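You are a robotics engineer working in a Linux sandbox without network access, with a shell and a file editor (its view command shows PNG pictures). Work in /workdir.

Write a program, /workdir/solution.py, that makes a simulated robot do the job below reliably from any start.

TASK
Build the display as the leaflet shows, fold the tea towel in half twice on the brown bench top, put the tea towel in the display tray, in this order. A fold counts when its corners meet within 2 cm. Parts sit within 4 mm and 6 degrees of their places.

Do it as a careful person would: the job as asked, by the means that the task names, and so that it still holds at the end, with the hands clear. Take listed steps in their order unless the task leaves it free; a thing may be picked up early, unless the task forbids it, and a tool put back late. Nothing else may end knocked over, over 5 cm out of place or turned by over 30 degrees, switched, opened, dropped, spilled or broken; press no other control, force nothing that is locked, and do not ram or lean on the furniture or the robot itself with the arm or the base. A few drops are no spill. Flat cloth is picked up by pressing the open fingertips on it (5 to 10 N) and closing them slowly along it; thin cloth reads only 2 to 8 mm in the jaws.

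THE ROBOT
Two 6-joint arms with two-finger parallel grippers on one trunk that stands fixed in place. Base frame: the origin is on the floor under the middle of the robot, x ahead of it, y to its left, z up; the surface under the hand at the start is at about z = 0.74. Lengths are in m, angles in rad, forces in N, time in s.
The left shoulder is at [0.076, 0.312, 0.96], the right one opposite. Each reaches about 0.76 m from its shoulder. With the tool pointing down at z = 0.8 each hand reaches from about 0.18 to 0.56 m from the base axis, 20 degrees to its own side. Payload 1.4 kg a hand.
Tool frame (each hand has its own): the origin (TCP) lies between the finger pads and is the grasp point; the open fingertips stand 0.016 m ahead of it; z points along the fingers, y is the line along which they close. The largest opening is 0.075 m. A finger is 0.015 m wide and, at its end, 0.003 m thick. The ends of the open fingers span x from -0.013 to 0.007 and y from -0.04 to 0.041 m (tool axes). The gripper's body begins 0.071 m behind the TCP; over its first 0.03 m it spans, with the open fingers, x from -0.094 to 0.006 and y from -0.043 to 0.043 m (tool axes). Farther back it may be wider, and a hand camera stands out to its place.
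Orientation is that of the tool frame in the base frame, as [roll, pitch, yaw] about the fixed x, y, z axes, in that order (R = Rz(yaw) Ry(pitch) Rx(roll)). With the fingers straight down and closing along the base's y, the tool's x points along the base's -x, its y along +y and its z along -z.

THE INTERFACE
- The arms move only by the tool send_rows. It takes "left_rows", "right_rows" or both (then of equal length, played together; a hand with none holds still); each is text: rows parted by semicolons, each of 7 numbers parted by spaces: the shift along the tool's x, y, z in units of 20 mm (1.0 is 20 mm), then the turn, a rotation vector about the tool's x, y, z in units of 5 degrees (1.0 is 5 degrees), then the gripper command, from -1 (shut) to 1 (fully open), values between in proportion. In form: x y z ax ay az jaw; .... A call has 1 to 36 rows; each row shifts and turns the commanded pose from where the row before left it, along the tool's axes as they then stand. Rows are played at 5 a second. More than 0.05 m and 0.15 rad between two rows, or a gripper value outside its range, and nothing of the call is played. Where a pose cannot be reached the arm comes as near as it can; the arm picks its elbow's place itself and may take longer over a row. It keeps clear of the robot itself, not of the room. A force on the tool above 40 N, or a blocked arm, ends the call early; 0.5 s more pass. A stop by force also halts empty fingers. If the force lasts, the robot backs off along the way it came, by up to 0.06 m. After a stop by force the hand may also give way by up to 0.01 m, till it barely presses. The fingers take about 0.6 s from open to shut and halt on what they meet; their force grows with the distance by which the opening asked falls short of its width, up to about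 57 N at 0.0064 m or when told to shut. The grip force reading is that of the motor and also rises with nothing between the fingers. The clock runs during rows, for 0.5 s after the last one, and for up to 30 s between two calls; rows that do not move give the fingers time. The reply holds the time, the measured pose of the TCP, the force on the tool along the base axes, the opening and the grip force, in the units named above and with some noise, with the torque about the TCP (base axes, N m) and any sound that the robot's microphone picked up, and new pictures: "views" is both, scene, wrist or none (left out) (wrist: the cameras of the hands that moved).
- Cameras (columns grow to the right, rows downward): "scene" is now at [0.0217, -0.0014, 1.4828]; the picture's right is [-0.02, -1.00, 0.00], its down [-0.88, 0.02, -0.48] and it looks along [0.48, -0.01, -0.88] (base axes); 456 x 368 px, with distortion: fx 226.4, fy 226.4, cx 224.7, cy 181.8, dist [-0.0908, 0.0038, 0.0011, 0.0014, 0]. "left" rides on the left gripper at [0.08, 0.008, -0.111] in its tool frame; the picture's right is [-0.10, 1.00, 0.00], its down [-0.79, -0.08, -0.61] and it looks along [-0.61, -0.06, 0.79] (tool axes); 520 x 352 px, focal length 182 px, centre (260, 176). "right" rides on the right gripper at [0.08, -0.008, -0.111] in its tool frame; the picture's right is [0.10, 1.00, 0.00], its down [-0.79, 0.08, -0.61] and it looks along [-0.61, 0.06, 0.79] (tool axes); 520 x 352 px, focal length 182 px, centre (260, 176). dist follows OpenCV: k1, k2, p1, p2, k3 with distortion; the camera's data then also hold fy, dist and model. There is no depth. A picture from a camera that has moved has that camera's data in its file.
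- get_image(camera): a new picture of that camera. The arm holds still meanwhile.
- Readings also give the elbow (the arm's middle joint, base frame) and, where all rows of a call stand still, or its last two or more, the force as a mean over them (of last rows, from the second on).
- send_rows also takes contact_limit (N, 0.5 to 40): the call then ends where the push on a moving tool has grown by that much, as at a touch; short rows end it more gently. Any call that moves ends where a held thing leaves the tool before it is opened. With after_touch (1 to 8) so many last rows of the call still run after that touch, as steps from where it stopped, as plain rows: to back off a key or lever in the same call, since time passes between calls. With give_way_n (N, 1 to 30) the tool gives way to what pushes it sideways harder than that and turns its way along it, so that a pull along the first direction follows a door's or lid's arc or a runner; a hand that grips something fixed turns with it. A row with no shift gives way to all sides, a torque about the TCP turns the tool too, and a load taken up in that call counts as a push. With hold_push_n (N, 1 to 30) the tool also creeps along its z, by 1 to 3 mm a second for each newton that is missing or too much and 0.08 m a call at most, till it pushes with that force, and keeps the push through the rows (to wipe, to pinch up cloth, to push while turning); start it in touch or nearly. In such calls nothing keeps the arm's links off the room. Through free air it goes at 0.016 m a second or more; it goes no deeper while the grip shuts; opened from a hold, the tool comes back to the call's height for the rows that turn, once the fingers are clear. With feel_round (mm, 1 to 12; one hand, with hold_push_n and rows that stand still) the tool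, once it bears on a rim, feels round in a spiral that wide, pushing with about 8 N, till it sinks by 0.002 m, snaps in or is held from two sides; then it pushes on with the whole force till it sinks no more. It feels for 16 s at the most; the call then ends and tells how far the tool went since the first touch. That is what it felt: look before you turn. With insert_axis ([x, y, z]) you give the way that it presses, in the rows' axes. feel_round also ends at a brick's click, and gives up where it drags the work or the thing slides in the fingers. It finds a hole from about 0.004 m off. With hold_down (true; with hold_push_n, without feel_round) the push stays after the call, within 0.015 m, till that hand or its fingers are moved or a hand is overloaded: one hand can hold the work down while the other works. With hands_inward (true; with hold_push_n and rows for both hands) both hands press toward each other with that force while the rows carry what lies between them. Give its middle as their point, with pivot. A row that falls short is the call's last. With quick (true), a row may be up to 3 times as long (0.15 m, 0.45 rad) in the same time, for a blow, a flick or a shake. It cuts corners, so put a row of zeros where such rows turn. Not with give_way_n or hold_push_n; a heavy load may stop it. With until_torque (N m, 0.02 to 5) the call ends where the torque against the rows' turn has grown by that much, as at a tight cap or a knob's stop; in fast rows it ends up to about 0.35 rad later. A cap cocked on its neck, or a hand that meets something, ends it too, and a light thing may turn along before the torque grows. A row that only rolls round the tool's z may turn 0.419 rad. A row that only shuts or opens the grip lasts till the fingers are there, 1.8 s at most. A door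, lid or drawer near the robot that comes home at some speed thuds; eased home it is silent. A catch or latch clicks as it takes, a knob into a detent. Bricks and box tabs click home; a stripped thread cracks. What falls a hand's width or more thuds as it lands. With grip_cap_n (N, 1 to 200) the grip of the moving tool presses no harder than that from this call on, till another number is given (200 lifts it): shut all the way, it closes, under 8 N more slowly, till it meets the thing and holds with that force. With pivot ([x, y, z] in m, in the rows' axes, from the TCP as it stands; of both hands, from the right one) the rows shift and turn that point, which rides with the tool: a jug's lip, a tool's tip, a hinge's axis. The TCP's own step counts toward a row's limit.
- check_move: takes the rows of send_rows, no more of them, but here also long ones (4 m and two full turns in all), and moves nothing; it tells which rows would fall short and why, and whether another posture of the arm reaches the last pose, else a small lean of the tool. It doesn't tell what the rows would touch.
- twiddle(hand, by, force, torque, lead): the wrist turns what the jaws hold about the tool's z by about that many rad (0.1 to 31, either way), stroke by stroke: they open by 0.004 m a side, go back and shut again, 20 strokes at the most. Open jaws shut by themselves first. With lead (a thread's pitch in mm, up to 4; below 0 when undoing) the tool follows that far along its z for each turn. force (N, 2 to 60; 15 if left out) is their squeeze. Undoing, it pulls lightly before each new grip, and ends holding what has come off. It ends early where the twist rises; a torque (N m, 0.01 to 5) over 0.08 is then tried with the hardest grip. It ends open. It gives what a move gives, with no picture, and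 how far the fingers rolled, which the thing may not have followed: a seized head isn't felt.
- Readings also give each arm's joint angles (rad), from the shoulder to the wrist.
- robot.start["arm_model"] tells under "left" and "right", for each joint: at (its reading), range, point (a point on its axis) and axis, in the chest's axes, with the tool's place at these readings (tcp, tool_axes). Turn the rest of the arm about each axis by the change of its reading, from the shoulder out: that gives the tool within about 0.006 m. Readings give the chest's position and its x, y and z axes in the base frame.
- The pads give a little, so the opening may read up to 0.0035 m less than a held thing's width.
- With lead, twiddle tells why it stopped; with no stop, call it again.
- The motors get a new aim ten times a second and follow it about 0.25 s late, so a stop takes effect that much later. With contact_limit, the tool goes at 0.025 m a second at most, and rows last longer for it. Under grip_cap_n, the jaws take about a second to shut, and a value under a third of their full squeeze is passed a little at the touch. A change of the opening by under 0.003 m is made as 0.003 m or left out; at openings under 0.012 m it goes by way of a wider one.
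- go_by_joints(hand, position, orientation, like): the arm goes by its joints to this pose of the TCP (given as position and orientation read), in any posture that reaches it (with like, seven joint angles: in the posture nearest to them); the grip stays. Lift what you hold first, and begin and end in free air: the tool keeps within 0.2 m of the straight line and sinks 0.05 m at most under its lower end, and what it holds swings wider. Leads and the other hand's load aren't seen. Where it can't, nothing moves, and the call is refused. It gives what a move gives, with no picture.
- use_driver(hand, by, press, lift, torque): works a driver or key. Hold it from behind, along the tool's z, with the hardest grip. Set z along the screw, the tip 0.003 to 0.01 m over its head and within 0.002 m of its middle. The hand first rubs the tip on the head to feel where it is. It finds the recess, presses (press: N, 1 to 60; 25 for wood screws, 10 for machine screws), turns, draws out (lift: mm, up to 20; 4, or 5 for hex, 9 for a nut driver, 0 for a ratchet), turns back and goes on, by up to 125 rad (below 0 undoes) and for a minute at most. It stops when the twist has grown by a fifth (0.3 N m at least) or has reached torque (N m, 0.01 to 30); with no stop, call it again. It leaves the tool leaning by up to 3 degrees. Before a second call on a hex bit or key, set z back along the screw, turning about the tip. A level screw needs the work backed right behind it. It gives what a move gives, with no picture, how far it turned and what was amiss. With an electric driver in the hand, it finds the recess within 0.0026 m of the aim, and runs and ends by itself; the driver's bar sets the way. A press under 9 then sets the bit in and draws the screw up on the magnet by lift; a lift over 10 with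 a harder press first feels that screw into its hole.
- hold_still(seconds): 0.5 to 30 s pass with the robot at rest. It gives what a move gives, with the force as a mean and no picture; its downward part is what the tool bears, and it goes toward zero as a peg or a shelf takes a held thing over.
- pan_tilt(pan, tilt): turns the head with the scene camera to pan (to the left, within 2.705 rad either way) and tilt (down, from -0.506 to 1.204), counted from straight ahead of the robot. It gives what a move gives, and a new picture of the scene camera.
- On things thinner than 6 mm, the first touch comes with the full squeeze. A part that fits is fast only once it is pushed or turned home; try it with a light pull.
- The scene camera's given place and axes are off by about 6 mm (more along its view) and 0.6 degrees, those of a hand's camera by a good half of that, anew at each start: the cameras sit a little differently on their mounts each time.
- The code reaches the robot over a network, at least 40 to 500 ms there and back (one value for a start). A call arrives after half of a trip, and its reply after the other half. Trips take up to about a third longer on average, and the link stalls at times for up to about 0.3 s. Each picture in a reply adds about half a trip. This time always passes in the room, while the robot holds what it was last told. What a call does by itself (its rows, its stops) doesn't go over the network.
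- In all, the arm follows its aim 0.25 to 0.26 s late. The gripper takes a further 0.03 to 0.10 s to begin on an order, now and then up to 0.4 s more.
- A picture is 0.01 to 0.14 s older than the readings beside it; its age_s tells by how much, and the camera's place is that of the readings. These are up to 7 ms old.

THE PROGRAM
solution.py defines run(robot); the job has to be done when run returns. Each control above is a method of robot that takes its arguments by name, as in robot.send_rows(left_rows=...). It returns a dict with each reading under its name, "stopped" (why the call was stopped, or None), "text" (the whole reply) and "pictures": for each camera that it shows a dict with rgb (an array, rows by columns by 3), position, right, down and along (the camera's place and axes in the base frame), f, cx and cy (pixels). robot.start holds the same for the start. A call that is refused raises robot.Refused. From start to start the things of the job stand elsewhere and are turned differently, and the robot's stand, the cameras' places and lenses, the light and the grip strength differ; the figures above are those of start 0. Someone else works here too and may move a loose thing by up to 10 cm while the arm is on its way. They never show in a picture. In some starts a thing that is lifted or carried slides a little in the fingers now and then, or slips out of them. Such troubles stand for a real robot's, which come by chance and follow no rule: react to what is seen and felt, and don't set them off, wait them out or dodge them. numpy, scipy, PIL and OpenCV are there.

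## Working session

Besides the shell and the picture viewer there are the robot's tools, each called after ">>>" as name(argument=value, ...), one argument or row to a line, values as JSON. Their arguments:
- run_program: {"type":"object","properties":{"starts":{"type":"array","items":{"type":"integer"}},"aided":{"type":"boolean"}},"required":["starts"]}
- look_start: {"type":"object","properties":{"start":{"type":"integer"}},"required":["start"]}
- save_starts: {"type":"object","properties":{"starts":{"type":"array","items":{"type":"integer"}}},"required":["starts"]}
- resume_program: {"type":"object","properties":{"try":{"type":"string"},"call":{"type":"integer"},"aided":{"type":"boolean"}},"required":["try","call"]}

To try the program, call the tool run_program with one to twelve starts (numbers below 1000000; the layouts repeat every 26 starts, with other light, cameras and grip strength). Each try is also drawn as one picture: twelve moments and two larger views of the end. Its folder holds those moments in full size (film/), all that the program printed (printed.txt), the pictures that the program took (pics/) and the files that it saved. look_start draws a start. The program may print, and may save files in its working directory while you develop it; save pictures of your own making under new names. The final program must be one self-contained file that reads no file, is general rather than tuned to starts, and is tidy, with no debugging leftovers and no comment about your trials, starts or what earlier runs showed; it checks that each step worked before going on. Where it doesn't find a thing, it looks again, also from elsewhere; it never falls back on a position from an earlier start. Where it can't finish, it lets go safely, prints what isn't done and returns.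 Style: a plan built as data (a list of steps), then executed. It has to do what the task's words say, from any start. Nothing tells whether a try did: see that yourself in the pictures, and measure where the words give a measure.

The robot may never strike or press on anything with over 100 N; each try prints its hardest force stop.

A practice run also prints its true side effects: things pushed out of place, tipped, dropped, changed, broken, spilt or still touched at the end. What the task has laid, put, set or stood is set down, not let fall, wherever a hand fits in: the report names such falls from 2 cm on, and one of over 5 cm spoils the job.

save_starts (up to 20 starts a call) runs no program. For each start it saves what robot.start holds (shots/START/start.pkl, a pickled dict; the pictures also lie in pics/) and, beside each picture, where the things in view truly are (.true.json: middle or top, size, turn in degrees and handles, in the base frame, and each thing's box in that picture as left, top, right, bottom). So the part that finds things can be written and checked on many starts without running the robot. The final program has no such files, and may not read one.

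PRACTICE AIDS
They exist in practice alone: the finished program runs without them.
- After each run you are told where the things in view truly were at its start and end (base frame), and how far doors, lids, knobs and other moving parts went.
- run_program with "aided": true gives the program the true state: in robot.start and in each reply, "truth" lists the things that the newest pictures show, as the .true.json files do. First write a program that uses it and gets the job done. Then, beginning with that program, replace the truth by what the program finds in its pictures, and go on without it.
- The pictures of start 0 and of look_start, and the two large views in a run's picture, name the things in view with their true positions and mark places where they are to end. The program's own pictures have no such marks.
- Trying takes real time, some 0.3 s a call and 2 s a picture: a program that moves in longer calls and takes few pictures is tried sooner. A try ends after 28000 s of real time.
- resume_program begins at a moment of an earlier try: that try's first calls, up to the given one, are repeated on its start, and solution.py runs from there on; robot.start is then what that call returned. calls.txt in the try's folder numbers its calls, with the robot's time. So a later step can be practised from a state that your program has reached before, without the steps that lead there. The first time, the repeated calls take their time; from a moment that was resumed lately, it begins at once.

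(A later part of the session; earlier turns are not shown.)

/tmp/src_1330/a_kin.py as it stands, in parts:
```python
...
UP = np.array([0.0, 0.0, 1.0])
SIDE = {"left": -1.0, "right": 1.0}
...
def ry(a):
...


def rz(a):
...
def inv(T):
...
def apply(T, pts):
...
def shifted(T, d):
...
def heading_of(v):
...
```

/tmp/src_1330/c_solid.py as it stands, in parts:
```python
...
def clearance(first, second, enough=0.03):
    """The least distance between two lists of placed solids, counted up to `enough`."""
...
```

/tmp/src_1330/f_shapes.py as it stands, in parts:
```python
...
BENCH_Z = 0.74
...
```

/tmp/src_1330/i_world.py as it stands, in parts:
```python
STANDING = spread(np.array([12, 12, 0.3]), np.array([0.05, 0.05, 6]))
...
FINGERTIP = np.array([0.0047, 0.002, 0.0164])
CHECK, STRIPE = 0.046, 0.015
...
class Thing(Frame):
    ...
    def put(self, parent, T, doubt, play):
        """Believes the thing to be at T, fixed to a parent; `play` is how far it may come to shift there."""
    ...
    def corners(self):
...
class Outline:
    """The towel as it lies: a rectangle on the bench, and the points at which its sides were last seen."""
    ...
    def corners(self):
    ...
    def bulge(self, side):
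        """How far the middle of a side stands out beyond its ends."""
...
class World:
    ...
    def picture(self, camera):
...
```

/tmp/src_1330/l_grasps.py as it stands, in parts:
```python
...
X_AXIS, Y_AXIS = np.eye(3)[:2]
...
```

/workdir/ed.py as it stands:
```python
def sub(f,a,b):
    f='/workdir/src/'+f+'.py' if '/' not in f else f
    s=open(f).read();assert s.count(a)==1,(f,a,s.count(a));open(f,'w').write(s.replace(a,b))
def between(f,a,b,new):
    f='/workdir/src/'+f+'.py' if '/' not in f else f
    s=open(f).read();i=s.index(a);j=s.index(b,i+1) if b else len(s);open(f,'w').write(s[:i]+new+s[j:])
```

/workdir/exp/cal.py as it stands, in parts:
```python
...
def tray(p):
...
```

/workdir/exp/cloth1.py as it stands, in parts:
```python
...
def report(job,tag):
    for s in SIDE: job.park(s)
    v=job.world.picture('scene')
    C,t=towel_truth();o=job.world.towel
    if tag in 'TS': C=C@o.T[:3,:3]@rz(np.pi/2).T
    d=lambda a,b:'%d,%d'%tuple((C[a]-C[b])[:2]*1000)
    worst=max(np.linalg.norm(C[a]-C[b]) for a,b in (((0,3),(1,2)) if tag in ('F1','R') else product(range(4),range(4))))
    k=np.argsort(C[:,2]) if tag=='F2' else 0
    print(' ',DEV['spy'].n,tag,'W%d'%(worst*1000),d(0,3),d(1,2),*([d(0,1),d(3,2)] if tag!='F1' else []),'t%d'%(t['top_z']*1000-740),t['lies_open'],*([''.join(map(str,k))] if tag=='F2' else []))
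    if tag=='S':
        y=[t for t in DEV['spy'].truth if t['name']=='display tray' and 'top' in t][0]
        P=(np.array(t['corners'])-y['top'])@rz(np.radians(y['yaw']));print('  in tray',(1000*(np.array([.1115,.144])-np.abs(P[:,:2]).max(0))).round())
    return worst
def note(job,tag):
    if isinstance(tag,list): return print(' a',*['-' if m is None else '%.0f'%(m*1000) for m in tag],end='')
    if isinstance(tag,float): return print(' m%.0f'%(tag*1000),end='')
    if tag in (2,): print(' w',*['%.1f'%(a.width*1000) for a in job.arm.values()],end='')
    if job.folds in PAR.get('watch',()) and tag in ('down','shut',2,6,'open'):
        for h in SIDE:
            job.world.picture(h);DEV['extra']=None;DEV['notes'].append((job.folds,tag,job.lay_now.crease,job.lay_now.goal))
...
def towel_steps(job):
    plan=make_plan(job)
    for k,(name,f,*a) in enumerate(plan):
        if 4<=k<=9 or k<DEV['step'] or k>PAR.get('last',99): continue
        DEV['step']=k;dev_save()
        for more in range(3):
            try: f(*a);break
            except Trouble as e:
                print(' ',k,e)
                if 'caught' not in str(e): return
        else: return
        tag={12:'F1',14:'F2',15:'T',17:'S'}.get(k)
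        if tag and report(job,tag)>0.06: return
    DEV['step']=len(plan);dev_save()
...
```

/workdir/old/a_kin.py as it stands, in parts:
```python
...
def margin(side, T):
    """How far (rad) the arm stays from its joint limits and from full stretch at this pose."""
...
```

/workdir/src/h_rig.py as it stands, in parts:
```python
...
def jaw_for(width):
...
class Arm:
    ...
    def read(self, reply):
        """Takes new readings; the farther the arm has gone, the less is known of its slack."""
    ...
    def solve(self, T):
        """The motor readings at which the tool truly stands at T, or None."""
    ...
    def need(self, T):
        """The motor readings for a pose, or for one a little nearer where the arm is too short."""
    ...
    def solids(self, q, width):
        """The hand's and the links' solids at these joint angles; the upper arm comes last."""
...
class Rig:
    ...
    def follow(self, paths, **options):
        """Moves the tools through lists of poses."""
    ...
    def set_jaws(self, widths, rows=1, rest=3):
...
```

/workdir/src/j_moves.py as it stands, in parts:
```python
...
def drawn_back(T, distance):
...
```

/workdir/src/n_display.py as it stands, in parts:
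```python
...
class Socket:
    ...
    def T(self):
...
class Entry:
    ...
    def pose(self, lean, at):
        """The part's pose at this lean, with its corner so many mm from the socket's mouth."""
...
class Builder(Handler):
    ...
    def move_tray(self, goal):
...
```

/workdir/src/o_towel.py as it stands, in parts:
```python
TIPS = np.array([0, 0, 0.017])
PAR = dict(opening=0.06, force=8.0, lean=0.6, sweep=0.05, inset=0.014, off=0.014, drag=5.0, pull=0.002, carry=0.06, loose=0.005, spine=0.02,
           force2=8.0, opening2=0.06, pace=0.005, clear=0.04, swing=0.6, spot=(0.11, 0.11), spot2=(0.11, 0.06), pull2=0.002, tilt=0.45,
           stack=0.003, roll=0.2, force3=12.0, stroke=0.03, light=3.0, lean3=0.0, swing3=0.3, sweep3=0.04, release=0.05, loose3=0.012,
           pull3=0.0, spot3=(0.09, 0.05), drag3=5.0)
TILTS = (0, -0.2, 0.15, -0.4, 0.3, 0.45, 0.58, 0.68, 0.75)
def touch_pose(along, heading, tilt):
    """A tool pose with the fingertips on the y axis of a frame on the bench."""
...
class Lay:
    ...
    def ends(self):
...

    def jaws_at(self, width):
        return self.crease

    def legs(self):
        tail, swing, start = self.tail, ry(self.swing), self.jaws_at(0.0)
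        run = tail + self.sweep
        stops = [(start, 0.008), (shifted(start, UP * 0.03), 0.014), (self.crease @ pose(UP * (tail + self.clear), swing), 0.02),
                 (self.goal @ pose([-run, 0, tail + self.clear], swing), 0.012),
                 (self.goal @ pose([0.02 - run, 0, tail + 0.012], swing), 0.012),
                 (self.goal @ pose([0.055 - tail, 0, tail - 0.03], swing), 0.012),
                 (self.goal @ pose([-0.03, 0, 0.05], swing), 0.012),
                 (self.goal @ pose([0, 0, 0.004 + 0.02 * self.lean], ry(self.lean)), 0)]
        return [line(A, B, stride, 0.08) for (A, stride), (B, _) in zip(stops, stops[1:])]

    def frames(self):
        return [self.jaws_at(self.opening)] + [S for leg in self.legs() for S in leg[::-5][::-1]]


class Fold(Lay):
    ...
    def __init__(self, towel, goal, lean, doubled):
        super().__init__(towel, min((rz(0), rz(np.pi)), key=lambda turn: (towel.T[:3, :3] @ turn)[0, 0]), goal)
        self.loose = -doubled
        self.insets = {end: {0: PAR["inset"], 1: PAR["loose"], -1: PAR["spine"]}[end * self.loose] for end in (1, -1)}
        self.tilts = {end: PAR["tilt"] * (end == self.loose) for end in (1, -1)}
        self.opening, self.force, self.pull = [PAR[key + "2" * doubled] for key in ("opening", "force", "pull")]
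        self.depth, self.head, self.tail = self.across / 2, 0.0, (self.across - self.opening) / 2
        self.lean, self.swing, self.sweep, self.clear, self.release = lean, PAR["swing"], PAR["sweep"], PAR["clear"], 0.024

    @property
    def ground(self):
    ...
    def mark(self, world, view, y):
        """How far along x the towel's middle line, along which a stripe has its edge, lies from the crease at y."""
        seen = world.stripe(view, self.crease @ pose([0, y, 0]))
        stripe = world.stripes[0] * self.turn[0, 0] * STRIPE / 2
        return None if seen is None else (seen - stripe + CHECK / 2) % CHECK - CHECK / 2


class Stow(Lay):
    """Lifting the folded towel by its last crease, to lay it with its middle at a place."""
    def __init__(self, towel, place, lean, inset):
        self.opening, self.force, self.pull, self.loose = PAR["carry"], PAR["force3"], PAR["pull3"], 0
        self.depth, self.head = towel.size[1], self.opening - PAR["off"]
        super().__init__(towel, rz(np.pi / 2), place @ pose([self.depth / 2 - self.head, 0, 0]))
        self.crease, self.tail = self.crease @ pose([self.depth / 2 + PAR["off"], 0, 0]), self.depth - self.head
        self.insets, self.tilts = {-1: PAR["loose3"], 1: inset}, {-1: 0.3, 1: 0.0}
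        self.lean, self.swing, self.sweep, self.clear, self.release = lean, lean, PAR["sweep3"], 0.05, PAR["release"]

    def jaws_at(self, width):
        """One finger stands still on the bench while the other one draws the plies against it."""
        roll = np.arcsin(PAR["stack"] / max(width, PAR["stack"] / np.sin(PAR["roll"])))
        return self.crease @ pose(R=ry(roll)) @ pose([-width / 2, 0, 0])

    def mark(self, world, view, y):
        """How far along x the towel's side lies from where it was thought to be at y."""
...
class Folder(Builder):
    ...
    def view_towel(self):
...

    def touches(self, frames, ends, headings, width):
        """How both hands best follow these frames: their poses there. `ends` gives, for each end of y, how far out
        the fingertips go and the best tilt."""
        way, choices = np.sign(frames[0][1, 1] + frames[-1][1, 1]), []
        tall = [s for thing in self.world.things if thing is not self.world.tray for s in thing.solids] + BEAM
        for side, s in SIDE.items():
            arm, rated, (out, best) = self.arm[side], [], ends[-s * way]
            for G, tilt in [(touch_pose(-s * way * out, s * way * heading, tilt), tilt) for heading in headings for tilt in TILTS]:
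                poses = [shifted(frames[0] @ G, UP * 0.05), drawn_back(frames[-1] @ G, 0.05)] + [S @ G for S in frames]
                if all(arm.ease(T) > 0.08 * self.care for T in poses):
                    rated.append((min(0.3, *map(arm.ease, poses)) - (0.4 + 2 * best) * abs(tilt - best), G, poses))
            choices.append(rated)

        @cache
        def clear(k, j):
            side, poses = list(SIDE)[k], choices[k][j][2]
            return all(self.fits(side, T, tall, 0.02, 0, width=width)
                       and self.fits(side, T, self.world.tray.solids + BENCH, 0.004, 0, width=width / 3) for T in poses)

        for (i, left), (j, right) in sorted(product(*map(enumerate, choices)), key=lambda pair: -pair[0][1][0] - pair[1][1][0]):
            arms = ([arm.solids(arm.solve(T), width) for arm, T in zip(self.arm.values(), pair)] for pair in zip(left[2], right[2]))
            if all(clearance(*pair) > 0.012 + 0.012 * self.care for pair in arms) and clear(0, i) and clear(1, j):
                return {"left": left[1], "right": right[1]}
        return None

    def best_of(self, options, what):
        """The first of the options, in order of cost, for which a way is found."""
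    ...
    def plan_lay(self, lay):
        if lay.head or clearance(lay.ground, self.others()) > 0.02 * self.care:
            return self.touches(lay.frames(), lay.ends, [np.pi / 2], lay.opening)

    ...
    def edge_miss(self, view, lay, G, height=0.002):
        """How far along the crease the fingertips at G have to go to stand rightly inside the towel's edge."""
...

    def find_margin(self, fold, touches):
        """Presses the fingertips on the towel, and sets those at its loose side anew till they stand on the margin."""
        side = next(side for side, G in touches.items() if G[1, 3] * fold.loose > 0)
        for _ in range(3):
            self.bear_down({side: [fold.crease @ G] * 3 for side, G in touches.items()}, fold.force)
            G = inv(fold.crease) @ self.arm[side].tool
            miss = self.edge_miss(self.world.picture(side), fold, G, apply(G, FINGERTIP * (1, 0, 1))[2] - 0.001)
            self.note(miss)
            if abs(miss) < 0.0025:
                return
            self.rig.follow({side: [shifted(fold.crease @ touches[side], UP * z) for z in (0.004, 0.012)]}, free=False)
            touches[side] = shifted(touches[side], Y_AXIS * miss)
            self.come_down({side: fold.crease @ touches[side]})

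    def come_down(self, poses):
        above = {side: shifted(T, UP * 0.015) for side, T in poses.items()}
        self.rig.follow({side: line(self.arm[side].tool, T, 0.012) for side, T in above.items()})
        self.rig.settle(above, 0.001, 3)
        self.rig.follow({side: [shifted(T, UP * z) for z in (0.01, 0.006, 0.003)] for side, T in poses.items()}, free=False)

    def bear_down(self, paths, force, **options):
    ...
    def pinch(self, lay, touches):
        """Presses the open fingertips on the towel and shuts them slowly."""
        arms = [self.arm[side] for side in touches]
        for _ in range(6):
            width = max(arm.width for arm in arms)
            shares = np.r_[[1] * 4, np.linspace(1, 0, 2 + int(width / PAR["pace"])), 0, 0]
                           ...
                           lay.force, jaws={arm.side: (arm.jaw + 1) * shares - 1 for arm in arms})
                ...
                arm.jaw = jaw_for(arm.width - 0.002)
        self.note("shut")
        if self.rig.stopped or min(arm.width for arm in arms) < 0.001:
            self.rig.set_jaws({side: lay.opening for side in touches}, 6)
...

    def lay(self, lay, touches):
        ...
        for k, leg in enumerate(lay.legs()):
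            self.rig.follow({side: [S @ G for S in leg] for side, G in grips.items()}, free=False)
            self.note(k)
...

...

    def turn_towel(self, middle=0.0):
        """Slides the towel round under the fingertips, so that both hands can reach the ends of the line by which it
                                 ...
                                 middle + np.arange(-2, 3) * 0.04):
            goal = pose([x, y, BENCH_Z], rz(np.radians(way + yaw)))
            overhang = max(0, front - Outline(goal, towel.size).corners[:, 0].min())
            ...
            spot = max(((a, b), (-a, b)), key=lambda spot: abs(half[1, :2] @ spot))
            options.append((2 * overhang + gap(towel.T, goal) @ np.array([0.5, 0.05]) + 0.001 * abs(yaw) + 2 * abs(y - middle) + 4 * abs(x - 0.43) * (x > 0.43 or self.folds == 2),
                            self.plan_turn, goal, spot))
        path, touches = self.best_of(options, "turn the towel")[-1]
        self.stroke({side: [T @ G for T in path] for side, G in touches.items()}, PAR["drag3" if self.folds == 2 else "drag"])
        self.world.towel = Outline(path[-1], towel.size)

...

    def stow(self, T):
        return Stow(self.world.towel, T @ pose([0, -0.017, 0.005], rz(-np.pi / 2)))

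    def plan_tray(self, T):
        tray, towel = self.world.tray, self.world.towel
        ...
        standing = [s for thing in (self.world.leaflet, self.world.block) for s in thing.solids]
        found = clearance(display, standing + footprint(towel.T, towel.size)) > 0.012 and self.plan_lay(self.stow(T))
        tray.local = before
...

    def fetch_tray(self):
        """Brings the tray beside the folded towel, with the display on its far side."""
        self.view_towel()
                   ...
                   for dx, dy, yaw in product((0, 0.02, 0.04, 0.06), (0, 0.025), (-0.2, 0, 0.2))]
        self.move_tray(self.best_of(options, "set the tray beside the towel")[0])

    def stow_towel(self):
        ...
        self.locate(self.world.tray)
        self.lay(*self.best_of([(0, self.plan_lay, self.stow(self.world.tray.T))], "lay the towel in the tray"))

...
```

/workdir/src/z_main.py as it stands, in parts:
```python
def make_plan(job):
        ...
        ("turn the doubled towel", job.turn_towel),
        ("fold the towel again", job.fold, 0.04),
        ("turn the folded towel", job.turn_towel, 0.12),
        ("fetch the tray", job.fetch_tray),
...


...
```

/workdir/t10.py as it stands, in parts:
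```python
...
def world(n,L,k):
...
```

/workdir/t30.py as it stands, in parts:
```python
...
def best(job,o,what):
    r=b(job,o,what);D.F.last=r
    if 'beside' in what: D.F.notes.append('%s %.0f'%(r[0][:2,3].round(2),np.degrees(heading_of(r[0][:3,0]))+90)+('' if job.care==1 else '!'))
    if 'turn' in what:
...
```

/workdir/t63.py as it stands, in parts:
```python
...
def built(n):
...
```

```bash
cd /workdir && cat > t65.py <<'E'
from t63 import *
w,job=built(5)
w.towel=Outline(pose([0.42,0.09,BENCH_Z],rz(np.pi/2)),(0.235,0.16))
w.tray.put(None,pose([0.44,-0.21,BENCH_Z],rz(np.pi)),STANDING,STANDING)
names='f f f f palm palm2 wrist lens bracket motor fore upper'.split()
for lean,tilt in ((0.6,0),(0.75,0.15)):
  lay=Stow(w.towel,w.tray.T@pose([0.02,-0.028,0.005]),lean,0.02);fr=[S for leg in lay.legs()[3:] for S in leg[::-2][::-1]]
  G=touch_pose(lay.ends[1][0],-np.pi/2,tilt);arm=job.arm['right']
  for S in fr:
    so=arm.solids(arm.solve(S@G),0.02)
    print(apply(inv(w.tray.T),S[:3,3]).round(3),'lens',apply(inv(w.tray.T)@S@G,[0.084,0,-0.117]).round(3),min((round(1000*clearance([s],t.solids,0.05)),n,t.name) for s,n in zip(so,names) for t in w.things if t.parent))
E
python3 t65.py; grep -n "^HOOP\|^SIGN\|^POST\|^LABEL" -A2 src/f_shapes.py | cut -c1-170
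```

```text
[-0.09  -0.028  0.15 ] lens [-0.014  0.15   0.261] (27, 'lens', 'hoop')
[-0.08  -0.028  0.131] lens [-0.004  0.15   0.242] (10, 'lens', 'hoop')
[-0.061 -0.028  0.121] lens [0.015 0.15  0.232] (0, 'lens', 'hoop')
[-0.043 -0.028  0.11 ] lens [0.034 0.15  0.221] (-1, 'lens', 'hoop')
[-0.024 -0.028  0.099] lens [0.052 0.15  0.211] (2, 'lens', 'hoop')
[-0.005 -0.028  0.089] lens [0.071 0.15  0.2  ] (12, 'lens', 'hoop')
[ 0.01  -0.028  0.072] lens [0.086 0.15  0.183] (16, 'lens', 'sign')
[ 0.024 -0.028  0.055] lens [0.1   0.15  0.166] (4, 'lens', 'sign')
[ 0.039 -0.028  0.038] lens [0.115 0.15  0.149] (3, 'lens', 'sign')
[ 0.054 -0.028  0.021] lens [0.13  0.15  0.132] (14, 'lens', 'sign')
[-0.09  -0.028  0.15 ] lens [-0.007  0.169  0.239] (9, 'lens', 'hoop')
[-0.08  -0.028  0.131] lens [0.003 0.169 0.22 ] (0, 'lens', 'hoop')
[-0.061 -0.028  0.121] lens [0.022 0.169 0.21 ] (-2, 'lens', 'hoop')
[-0.043 -0.028  0.11 ] lens [0.04  0.169 0.199] (1, 'lens', 'hoop')
[-0.024 -0.028  0.099] lens [0.059 0.169 0.189] (7, 'lens', 'hoop')
[-0.005 -0.028  0.089] lens [0.078 0.169 0.178] (13, 'lens', 'sign')
[ 0.01  -0.028  0.072] lens [0.092 0.169 0.161] (2, 'lens', 'sign')
[ 0.024 -0.028  0.055] lens [0.107 0.169 0.144] (1, 'lens', 'sign')
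[ 0.039 -0.028  0.04 ] lens [0.122 0.169 0.129] (9, 'lens', 'sign')
[ 0.054 -0.028  0.024] lens [0.137 0.169 0.113] (20, 'lens', 'sign')
59:LABEL_BODY, SIGN_BODY, BLOCK_BODY = box(0.07, 0.012, 0, 0.046), box(0.17, 0.02, 0, 0.05), box(0.17, 0.05, 0, 0.022)
60-
61:LABEL = Shape([LABEL_BODY], [creases(LABEL_BODY, 0.004)], "cream",
62-              lattice((-0.03, 0.03), (-0.003, 0.003), (0.004, 0.042), (5, 2, 3)), FLAT)
63:SIGN = Shape([SIGN_BODY], [creases(SIGN_BODY), circle(pose([0, 0, 0.05]), 0.0064)], "green",
64-             lattice((-0.08, 0.08), (-0.006, 0.006), (0.004, 0.046), (8, 2, 2)), FLAT)
65-BLOCK = Shape([BLOCK_BODY], [creases(BLOCK_BODY)], "khaki",
--
67:POST = Shape([rod((0, 0, 0), (0, 0, 0.11), DOWEL, 12)],
68-             [dowel_edges(0, 0.11)] + [circle(pose([0, 0, z]), 0.0053, 0, 12) for z in (0, 0.11)], "dark wood",
69-             lattice((0, 0), (0, 0), (0.005, 0.105), (1, 1, 14)), FLAT[:1])
70:HOOP = Shape([rod((0, -0.004, 0.057), (0, 0.004, 0.057), 0.03, 16), rod((0, 0, 0), (0, 0, 0.028), DOWEL, 12)],
71-             [circle(RING, 0.027, s * 0.004, 36) for s in (-1, 1)] + [dowel_edges(0, 0.028), circle(pose(), 0.0053, 0, 12)],
72-             "pink", circle(RING, 0.015, 0, 12)[:, :3], FLAT)
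```

```bash
cd /workdir && cat >> t65.py <<'E'
print('--')
lay=Stow(w.towel,w.tray.T@pose([0.02,-0.028,0.005]),0.6,0.02);fr=lay.frames();print(lay.ends)
for S in fr[::3]:
    A,B=[job.arm[h].solids(job.arm[h].need(S@touch_pose(SIDE[h]*lay.ends[SIDE[h]][0],-SIDE[h]*np.pi/2,t)),0.06) for h,t in zip(SIDE,(0.45,0))]
    print(S[:3,3].round(2),sorted((round(1000*clearance([a],[b],0.08)),n,m) for a,n in zip(A,names) for b,m in zip(B,names))[:3])
E
python3 t65.py | sed -n '/--/,$p'
```

```text
--
{-1: (np.float64(0.10149999999999999), 0.3), 1: (np.float64(0.09349999999999999), 0.0)}
[0.36 0.09 0.74] [(18, 'palm', 'motor'), (22, 'palm2', 'motor'), (25, 'f', 'motor')]
[0.33 0.09 0.9 ] [(15, 'palm2', 'motor'), (24, 'palm', 'motor'), (25, 'f', 'motor')]
[ 0.48 -0.11  0.91] [(29, 'motor', 'motor'), (39, 'palm', 'palm'), (39, 'palm', 'palm2')]
[ 0.49 -0.18  0.86] [(39, 'palm', 'palm'), (39, 'palm', 'palm2'), (42, 'f', 'palm2')]
[ 0.39 -0.18  0.76] [(39, 'palm', 'palm'), (39, 'palm', 'palm2'), (42, 'f', 'palm2')]
```

```bash
cd /workdir && RAW=1 python3 ov.py 042 4 1.7 178-197:165,130,355,300
```

```text
(no output)
```

View /workdir/v/a.png

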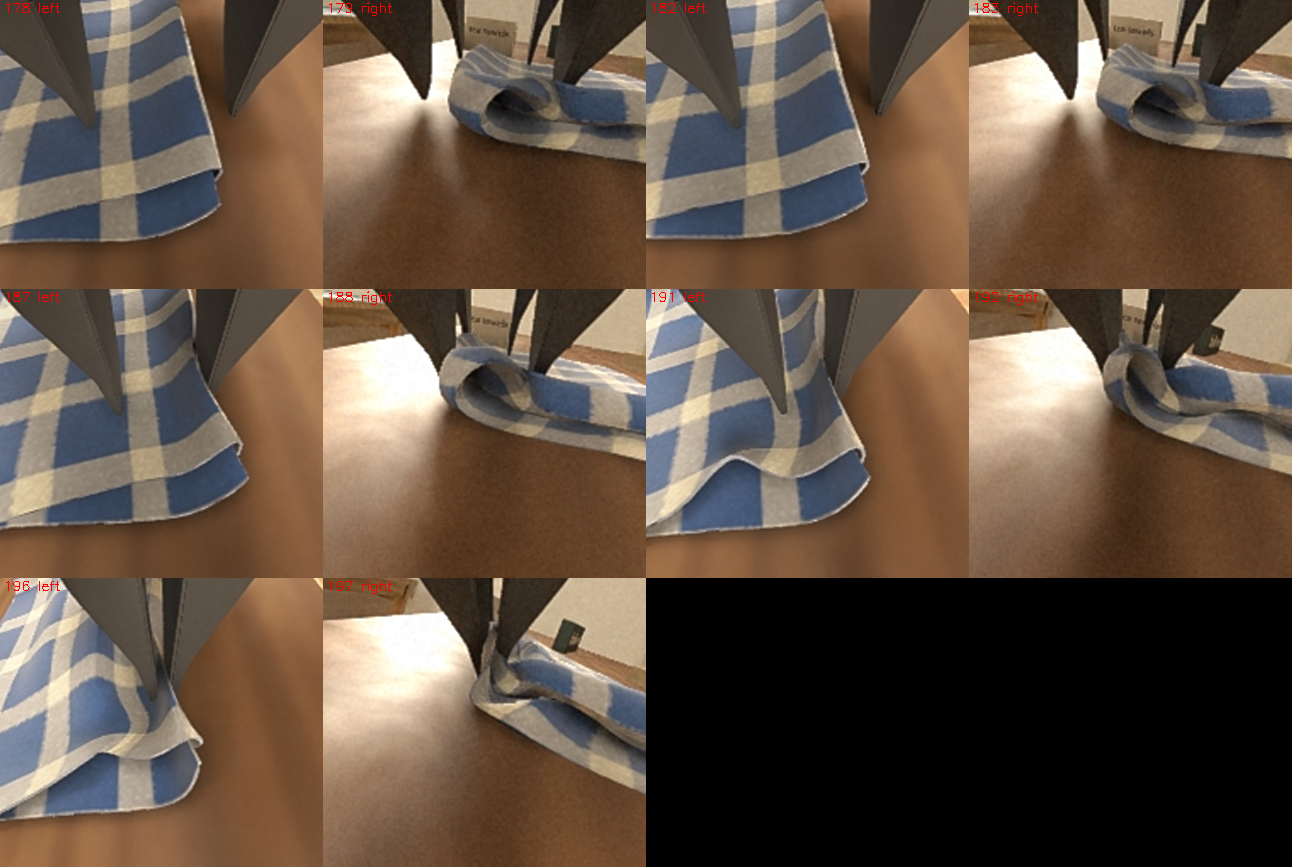

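```bash
cd /workdir && cat t61.py t50.py; python3 ov.py 038_start5 0-999 | grep "(" | cut -c1-22 | tr '\n' ' '; for r in runs/038*; do echo -n "${r#runs/038_start} "; grep -o "F[12] W[0-9]* [^ ]* [^ ]*" $r/printed.txt | tr '\n' ' '; echo; done
```

```text
from t50 import *
from t45 import rect
tw=lambda e:[t for t in e['truth'] if t['name']=='tea towel']
def phase(v,T,tools):
    local=lattice((-CHECK,CHECK),(-0.008,0.008),(0.003,0.003),(90,7,1));P=apply(T,local);uv=v.project(P)
    sc=[(s,Q,0.002) for Tt,w in tools.values() for s,Q in fingers(Tt,w)+placed(PALM,Tt)]
    shown=v.shows(uv)&~hidden(v.T[:3,3],P,sc);a=local[shown,:1]*2*np.pi/CHECK*(1,2,3);terms=np.c_[np.cos(a),np.sin(a),np.ones(len(a))]
    fit=np.linalg.lstsq(terms,-sample(v.tones(),uv)[shown,0],rcond=None)[0];return np.arctan2(fit[3],fit[0])*CHECK/2/np.pi*1000
for d in sorted(glob.glob('runs/03[78]_*')):
    r=d[5:];A=[e for e in load(r) if e['truth'] and tw(e)]
    k=[i for i,e in enumerate(A) if tw(e)[0]['lies_open']<0.7]
    if not k: continue
    k=k[0];H=A[k-2:k]
    if [e['cam'] for e in H]!=['left','right']: continue
    C=np.array(tw(H[0])[0]['own_corners']);F=np.array(tw(A[k])[0]['own_corners'])
    a,b=(C[1]+C[2])/2,(C[0]+C[3])/2;T=pose([*((a+b)/2)[:2],0.74],rz(heading_of(b-a)-np.pi/2))
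    if T[0,0]>0: continue
    ph=[[int(round(phase(view_of(e),T@pose([0,s*y,0]),e['tools']))) for y in (0.145,0.13,0.11,0.09,0.06)] for e,s in zip(H,(-1,1))]
    tip=[(apply(inv(T)@H[0]['tools'][h][0],TIPS)*1000).round().astype(int)[:2] for h in SIDE]
    print('%-14s'%r,ph[0],ph[1][::-1],'hover',*tip,'res L %d R %d'%((F[1]-F[2])[0]*1000,(F[0]-F[3])[0]*1000),'len',*(np.linalg.norm([C[1]-C[2],C[0]-C[3]],axis=1)*1000).astype(int))
from ov import *
import solution as S,glob
S.DEV['spy']=None
class U(pickle.Unpickler):
    def persistent_load(s,k): return getattr(S,k,None)
    def find_class(s,m,n): return getattr(S,n) if hasattr(S,n) and m not in('numpy','builtins') and not m.startswith('numpy') else super().find_class(m,n)
def states(run):
    for f in sorted(glob.glob(f'runs/{run}/state_*.pkl'),key=lambda f:int(f.split('_')[-1][:-4])): yield (int(f.split('_')[-1][:-4]),*U(open(f,'rb')).load())
if __name__=='__main__':
  for r in sys.argv[1:]:
    print(r,[(k,job.world.stripes.round(),job.world.towel.size.round(3),job.world.towel.middle[:2].round(3)) for n,job,k in states(r) if k in(2,14)])
137 l (1, 'down') 138 r (1, 'down') 141 l (1, 'shut') 142 r (1, 'shut') 144 l (1, 0) 145 r (1, 0) 148 l (1, 2) 149 r (1, 2) 154 l (1, 5) 155 r (1, 5) 158 l (1, 6) 159 r (1, 6) 161 l (1, 'open') 162 r (1, 'open') 178 l (2, 'down') 179 r (2, 'down') 183 l (2, 'shut') 184 r (2, 'shut') 186 l (2, 0) 187 r (2, 0) 190 l (2, 2) 191 r (2, 2) 196 l (2, 5) 197 r (2, 5) 200 l (2, 6) 201 r (2, 6) 203 l (2, 'open') 204 r (2, 'open') 220 l (3, 'down') 221 r (3, 'down') 225 l (3, 'shut') 226 r (3, 'shut') 228 l (3, 0) 229 r (3, 0) 232 l (3, 2) 233 r (3, 2) 238 l (3, 5) 239 r (3, 5) 242 l (3, 6) 243 r (3, 6) 245 l (3, 'open') 246 r (3, 'open') 100 F1 W6 (6,2) (1,2) F2 W55 (10,1) (-21,-11) 
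12 F1 W7 (5,2) (4,4) F2 W19 (-9,-3) (2,2) 
35 F1 W10 (10,1) (9,1) F2 W22 (-13,-2) (-3,-7) 
38 F1 W13 (13,4) (4,6) F2 W29 (-20,-15) (3,-6) 
46 F1 W51 (-40,-33) (2,-38) 
5 F1 W9 (9,1) (3,1) F2 W19 (-3,4) (-10,0) 
64 F1 W7 (2,3) (4,4) F2 W17 (-5,6) (-9,1) 
70 F1 W36 (12,2) (36,4) F2 W120 (3,-68) (-52,-93) 
71 F1 W33 (6,4) (33,7) F2 W45 (-10,-11) (2,-30) 
79 F1 W45 (23,5) (43,10) F2 W177 (30,-12) (-36,3) 
87 F1 W6 (6,1) (0,1) F2 W76 (12,-2) (-10,-52) 
9 F1 W41 (-16,-35) (21,-35) F2 W157 (35,-13) (-80,-8) 
```

```bash
cd /workdir && python3 - <<'E'
from ed import *
sub('o_towel','''    def jaws_at(self, width):
        return self.crease
''','''    def jaws_at(self, width):
        return self.crease

    def tool(self, S, G):
        return S @ G
''')
sub('o_towel','ry(self.swing), self.jaws_at(0.0)','ry(self.swing), self.jaws_at(self.guided)')
sub('o_towel','''PAR["clear"], 0.024
''','''PAR["clear"], 0.024
        self.guided, self.skew = self.opening, PAR["skew"] * doubled
''')
sub('o_towel','''        return None if seen is None else (seen - stripe + CHECK / 2) % CHECK - CHECK / 2''','''        return None if seen is None else (seen - stripe + CHECK / 2) % CHECK - CHECK / 2 - self.skew * (y + self.width / 2)''')
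sub('o_towel','''lean, lean, PAR["sweep3"], 0.05, PAR["release"]
''','''lean, lean, PAR["sweep3"], 0.05, PAR["release"]
        self.guided = PAR["guided"]

    def tool(self, S, G):
        """On the way to the tray, the right hand tilts its camera away from the display."""
        share = np.clip((S - self.crease)[1, 3] / (self.goal - self.crease)[1, 3] * 1.4 - 0.2, 0, 1) * (G[1, 3] > 0)
        return S @ G @ pose(TIPS, ry(PAR["dodge"] * share)) @ pose(-TIPS)
''')
sub('o_towel','{-1: 0.3, 1: 0.0}','{-1: 0.45, 1: 0.0}')
sub('o_towel','pull3=0.0, spot3=(0.09, 0.05), drag3=5.0)','pull3=0.002, guided=0.025, dodge=0.3, skew=0.0)')
sub('o_towel','opening=0.06,','opening=0.052,');sub('o_towel','opening2=0.06','opening2=0.052');sub('o_towel','loose3=0.012','loose3=0.005');sub('o_towel','release=0.05','release=0.035')
sub('o_towel','PAR["pull3"], 0\n','PAR["pull3"], -1\n')
sub('o_towel','def touches(self, frames, ends, headings, width):','def touches(self, frames, ends, headings, width, tool=np.matmul):')
sub('o_towel','drawn_back(frames[-1] @ G, 0.05)] + [S @ G for S in frames]','drawn_back(tool(frames[-1], G), 0.05)] + [tool(S, G) for S in frames]')
sub('o_towel','[np.pi / 2], lay.opening)','[np.pi / 2], lay.opening, lay.tool)')
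sub('o_towel','[S @ G for S in leg] for side, G in grips','[lay.tool(S, G) for S in leg] for side, G in grips')
sub('o_towel','leg[::-5][::-1]]','leg[::-3][::-1]]')
between('o_towel','    def find_margin(','    def come_down','''    def find_margin(self, lay, touches):
        """Presses the fingertips on the towel, and sets those at its loose side anew till they stand on the margin."""
        frame, side = lay.jaws_at(lay.opening), "left"
        for _ in range(3):
            self.bear_down({side: [frame @ G] * 3 for side, G in touches.items()}, lay.force)
            G = inv(frame) @ self.arm[side].tool
            miss = self.edge_miss(self.world.picture(side), lay, G, apply(G, FINGERTIP * (1, 0, 1))[2] - 0.001)
            self.note(miss)
            if abs(miss) < 0.0025:
                return
            self.rig.follow({side: [shifted(frame @ touches[side], UP * z) for z in (0.004, 0.012)]}, free=False)
            touches[side] = shifted(touches[side], Y_AXIS * miss)
            self.come_down({side: frame @ touches[side]})

''')
between('o_towel','        arms = [self.arm[side] for side in touches]','        self.note("shut")','''        widths = np.r_[[lay.opening] * 3, np.linspace(lay.opening, lay.guided, 1 + int((lay.opening - lay.guided) / PAR["pace"]))]
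        self.bear_down({side: [lay.jaws_at(width) @ G for width in widths] for side, G in touches.items()},
                       lay.force, jaws={side: [jaw_for(width) for width in widths] for side in touches})
        self.rig.set_jaws({side: 0.0 for side in touches}, int(lay.guided / PAR["pace"]), 2)
''')
sub('o_towel','min(arm.width for arm in arms) < 0.001','min(arm.width for arm in self.arm.values()) < 0.001')
between('o_towel','    def turn_towel(','            goal = pose([x, y','''    def turn_towel(self):
        """Slides the towel round under the fingertips, so that both hands can reach the ends of its next crease.
        The end of the flat towel that bulges more goes to the near side, from where it comes to lie underneath;
        the loose side of the doubled towel goes to the left."""
        self.view_towel()
        towel, front = self.world.towel, self.world.front
        options, (a, b) = [], PAR[("spot", "spot2")[self.folds]]
        way = 180 * (self.folds or towel.bulge(0) > towel.bulge(2))
        for yaw, x, y in product((-18, 0, 18), max(0.33, front + towel.size[0] / 2 - 0.08) + np.arange(6) * 0.025,
                                 np.arange(-2, 3) * 0.04):
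''')
sub('o_towel','+ 2 * abs(y - middle) + 4 * abs(x - 0.43) * (x > 0.43 or self.folds == 2),','+ 2 * abs(y) + 4 * max(0, x - 0.43),')
sub('o_towel','PAR["drag3" if self.folds == 2 else "drag"]','PAR["drag"]')
between('o_towel','    def stow(self, T)','    def plan_tray','''    def stows(self, T):
        """Ways to lay the towel into the tray at T, short of the rail."""
        return [(inset + 0.1 * abs(lean - 0.6), self.plan_lay, Stow(self.world.towel, T @ pose([0.014, -0.026, 0.005]), lean, inset))
                for inset, lean in product((0.025, 0.04), (0.6, 0.45))]

''')
sub('o_towel','self.plan_lay(self.stow(T))','self.plan_lay(self.stows(T)[0][2])')
between('o_towel','        """Brings the tray beside','        self.move_tray(self.best','''        """Brings the tray beside the folded towel, with the display at its farther end."""
        self.view_towel()
        edge, near = self.world.towel.corners[:, 1].min(), max(0.38, self.world.front + 0.09)
        options = [(abs(dx - 0.04) + abs(yaw) / 4, self.plan_tray,
                    pose([near + dx, edge - 0.187 - 0.12 * abs(yaw), BENCH_Z], rz(yaw + np.pi)))
                   for dx, yaw in product((0, 0.02, 0.04, 0.06), (-0.2, 0, 0.2))]
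''')
sub('o_towel','self.best_of([(0, self.plan_lay, self.stow(self.world.tray.T))], "lay','self.best_of(self.stows(self.world.tray.T), "lay')
sub('z_main','job.fold, 0.04),\n        ("turn the folded towel", job.turn_towel, 0.12),','job.fold, 0.08),')
f='/workdir/exp/cloth1.py'
sub(f,"{12:'F1',14:'F2',15:'T',17:'S'}","{12:'F1',14:'F2',16:'S'}")
sub(f,"    if tag in 'TS': C=C@o.T[:3,:3]@rz(np.pi/2).T\n","")
sub(f,"tag in ('down','shut',2,6,'open')","tag in ('down','shut',2,4,6,'open')")
s=open('/workdir/t30.py').read()
s=s.replace("heading_of(r[0][:3,0]))+90","heading_of(-r[0][:3,0]))")
open('/workdir/t30.py','w').write(s)
E
python3 - <<'E'
from lib import *
G=touch_pose(0,-np.pi/2,0.15);print((G@pose(TIPS,ry(0.3))@pose(-TIPS)-touch_pose(0,-np.pi/2,-0.15))[:3,:3].round(2))
E
(OMP_NUM_THREADS=1 python3 t30.py 1 2 18 5 > /tmp/a.txt & OMP_NUM_THREADS=1 python3 t30.py 19 0 9 22 > /tmp/b.txt; wait); cat /tmp/a.txt /tmp/b.txt | cut -d'|' -f1,6- | cut -c1-300 | sed 's/\[ */[/g; s/0\.\([0-9]\)/.\1/g'
```

```text
[[ 0.  0. -0.]
 [-0.  0.  0.]
 [ 0.  0.  0.]]
1 | [.38 .08] -0 l26 r9 L.6 | [.48 -.22] -0! d(.4) | [.43 -.2 ] 0 l26 r9 L.6! 16s
2 | [.34 .04] -0 l26 r9 L.6 | [.42 -.26] -0! d(.4) | [.37 -.24] 0 l26 r9 L.6! 20s
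18 | [.34 .04] -14 l26 r9 L.6 | [.42 -.3 ] -0! d(.4) | [.37 -.27] 0 l33 r9 L.6! 15s
5 | [.34 .08] -14 l26 r9 L.6 | [.42 -.26] -0! d(.4) | [.37 -.23] 0 l33 r9 L.6! 17s
19 | [.33 .08] -0 l9 r26 L.6 | [.43 -.22] -0! d(.4) | [.38 -.2 ] -0 l33 r9 L.6! 18s
0 | [.34 .08] -0 l26 r9 L.6 | [.42 -.22] -0! d(.4) | [.37 -.2 ] 0 l33 r9 L.6! 26s
9 | [.33 .08] -0 l26 r9 L.6 | [.42 -.22] -0! d(.4) | [.37 -.2 ] 0 l33 r9 L.6! 28s
22 | [.33 .08] -0 l17 r17 L.6 | [.42 -.22] -0! d(.4) | [.37 -.2 ] 0 l33 r9 L.6! 25s
```

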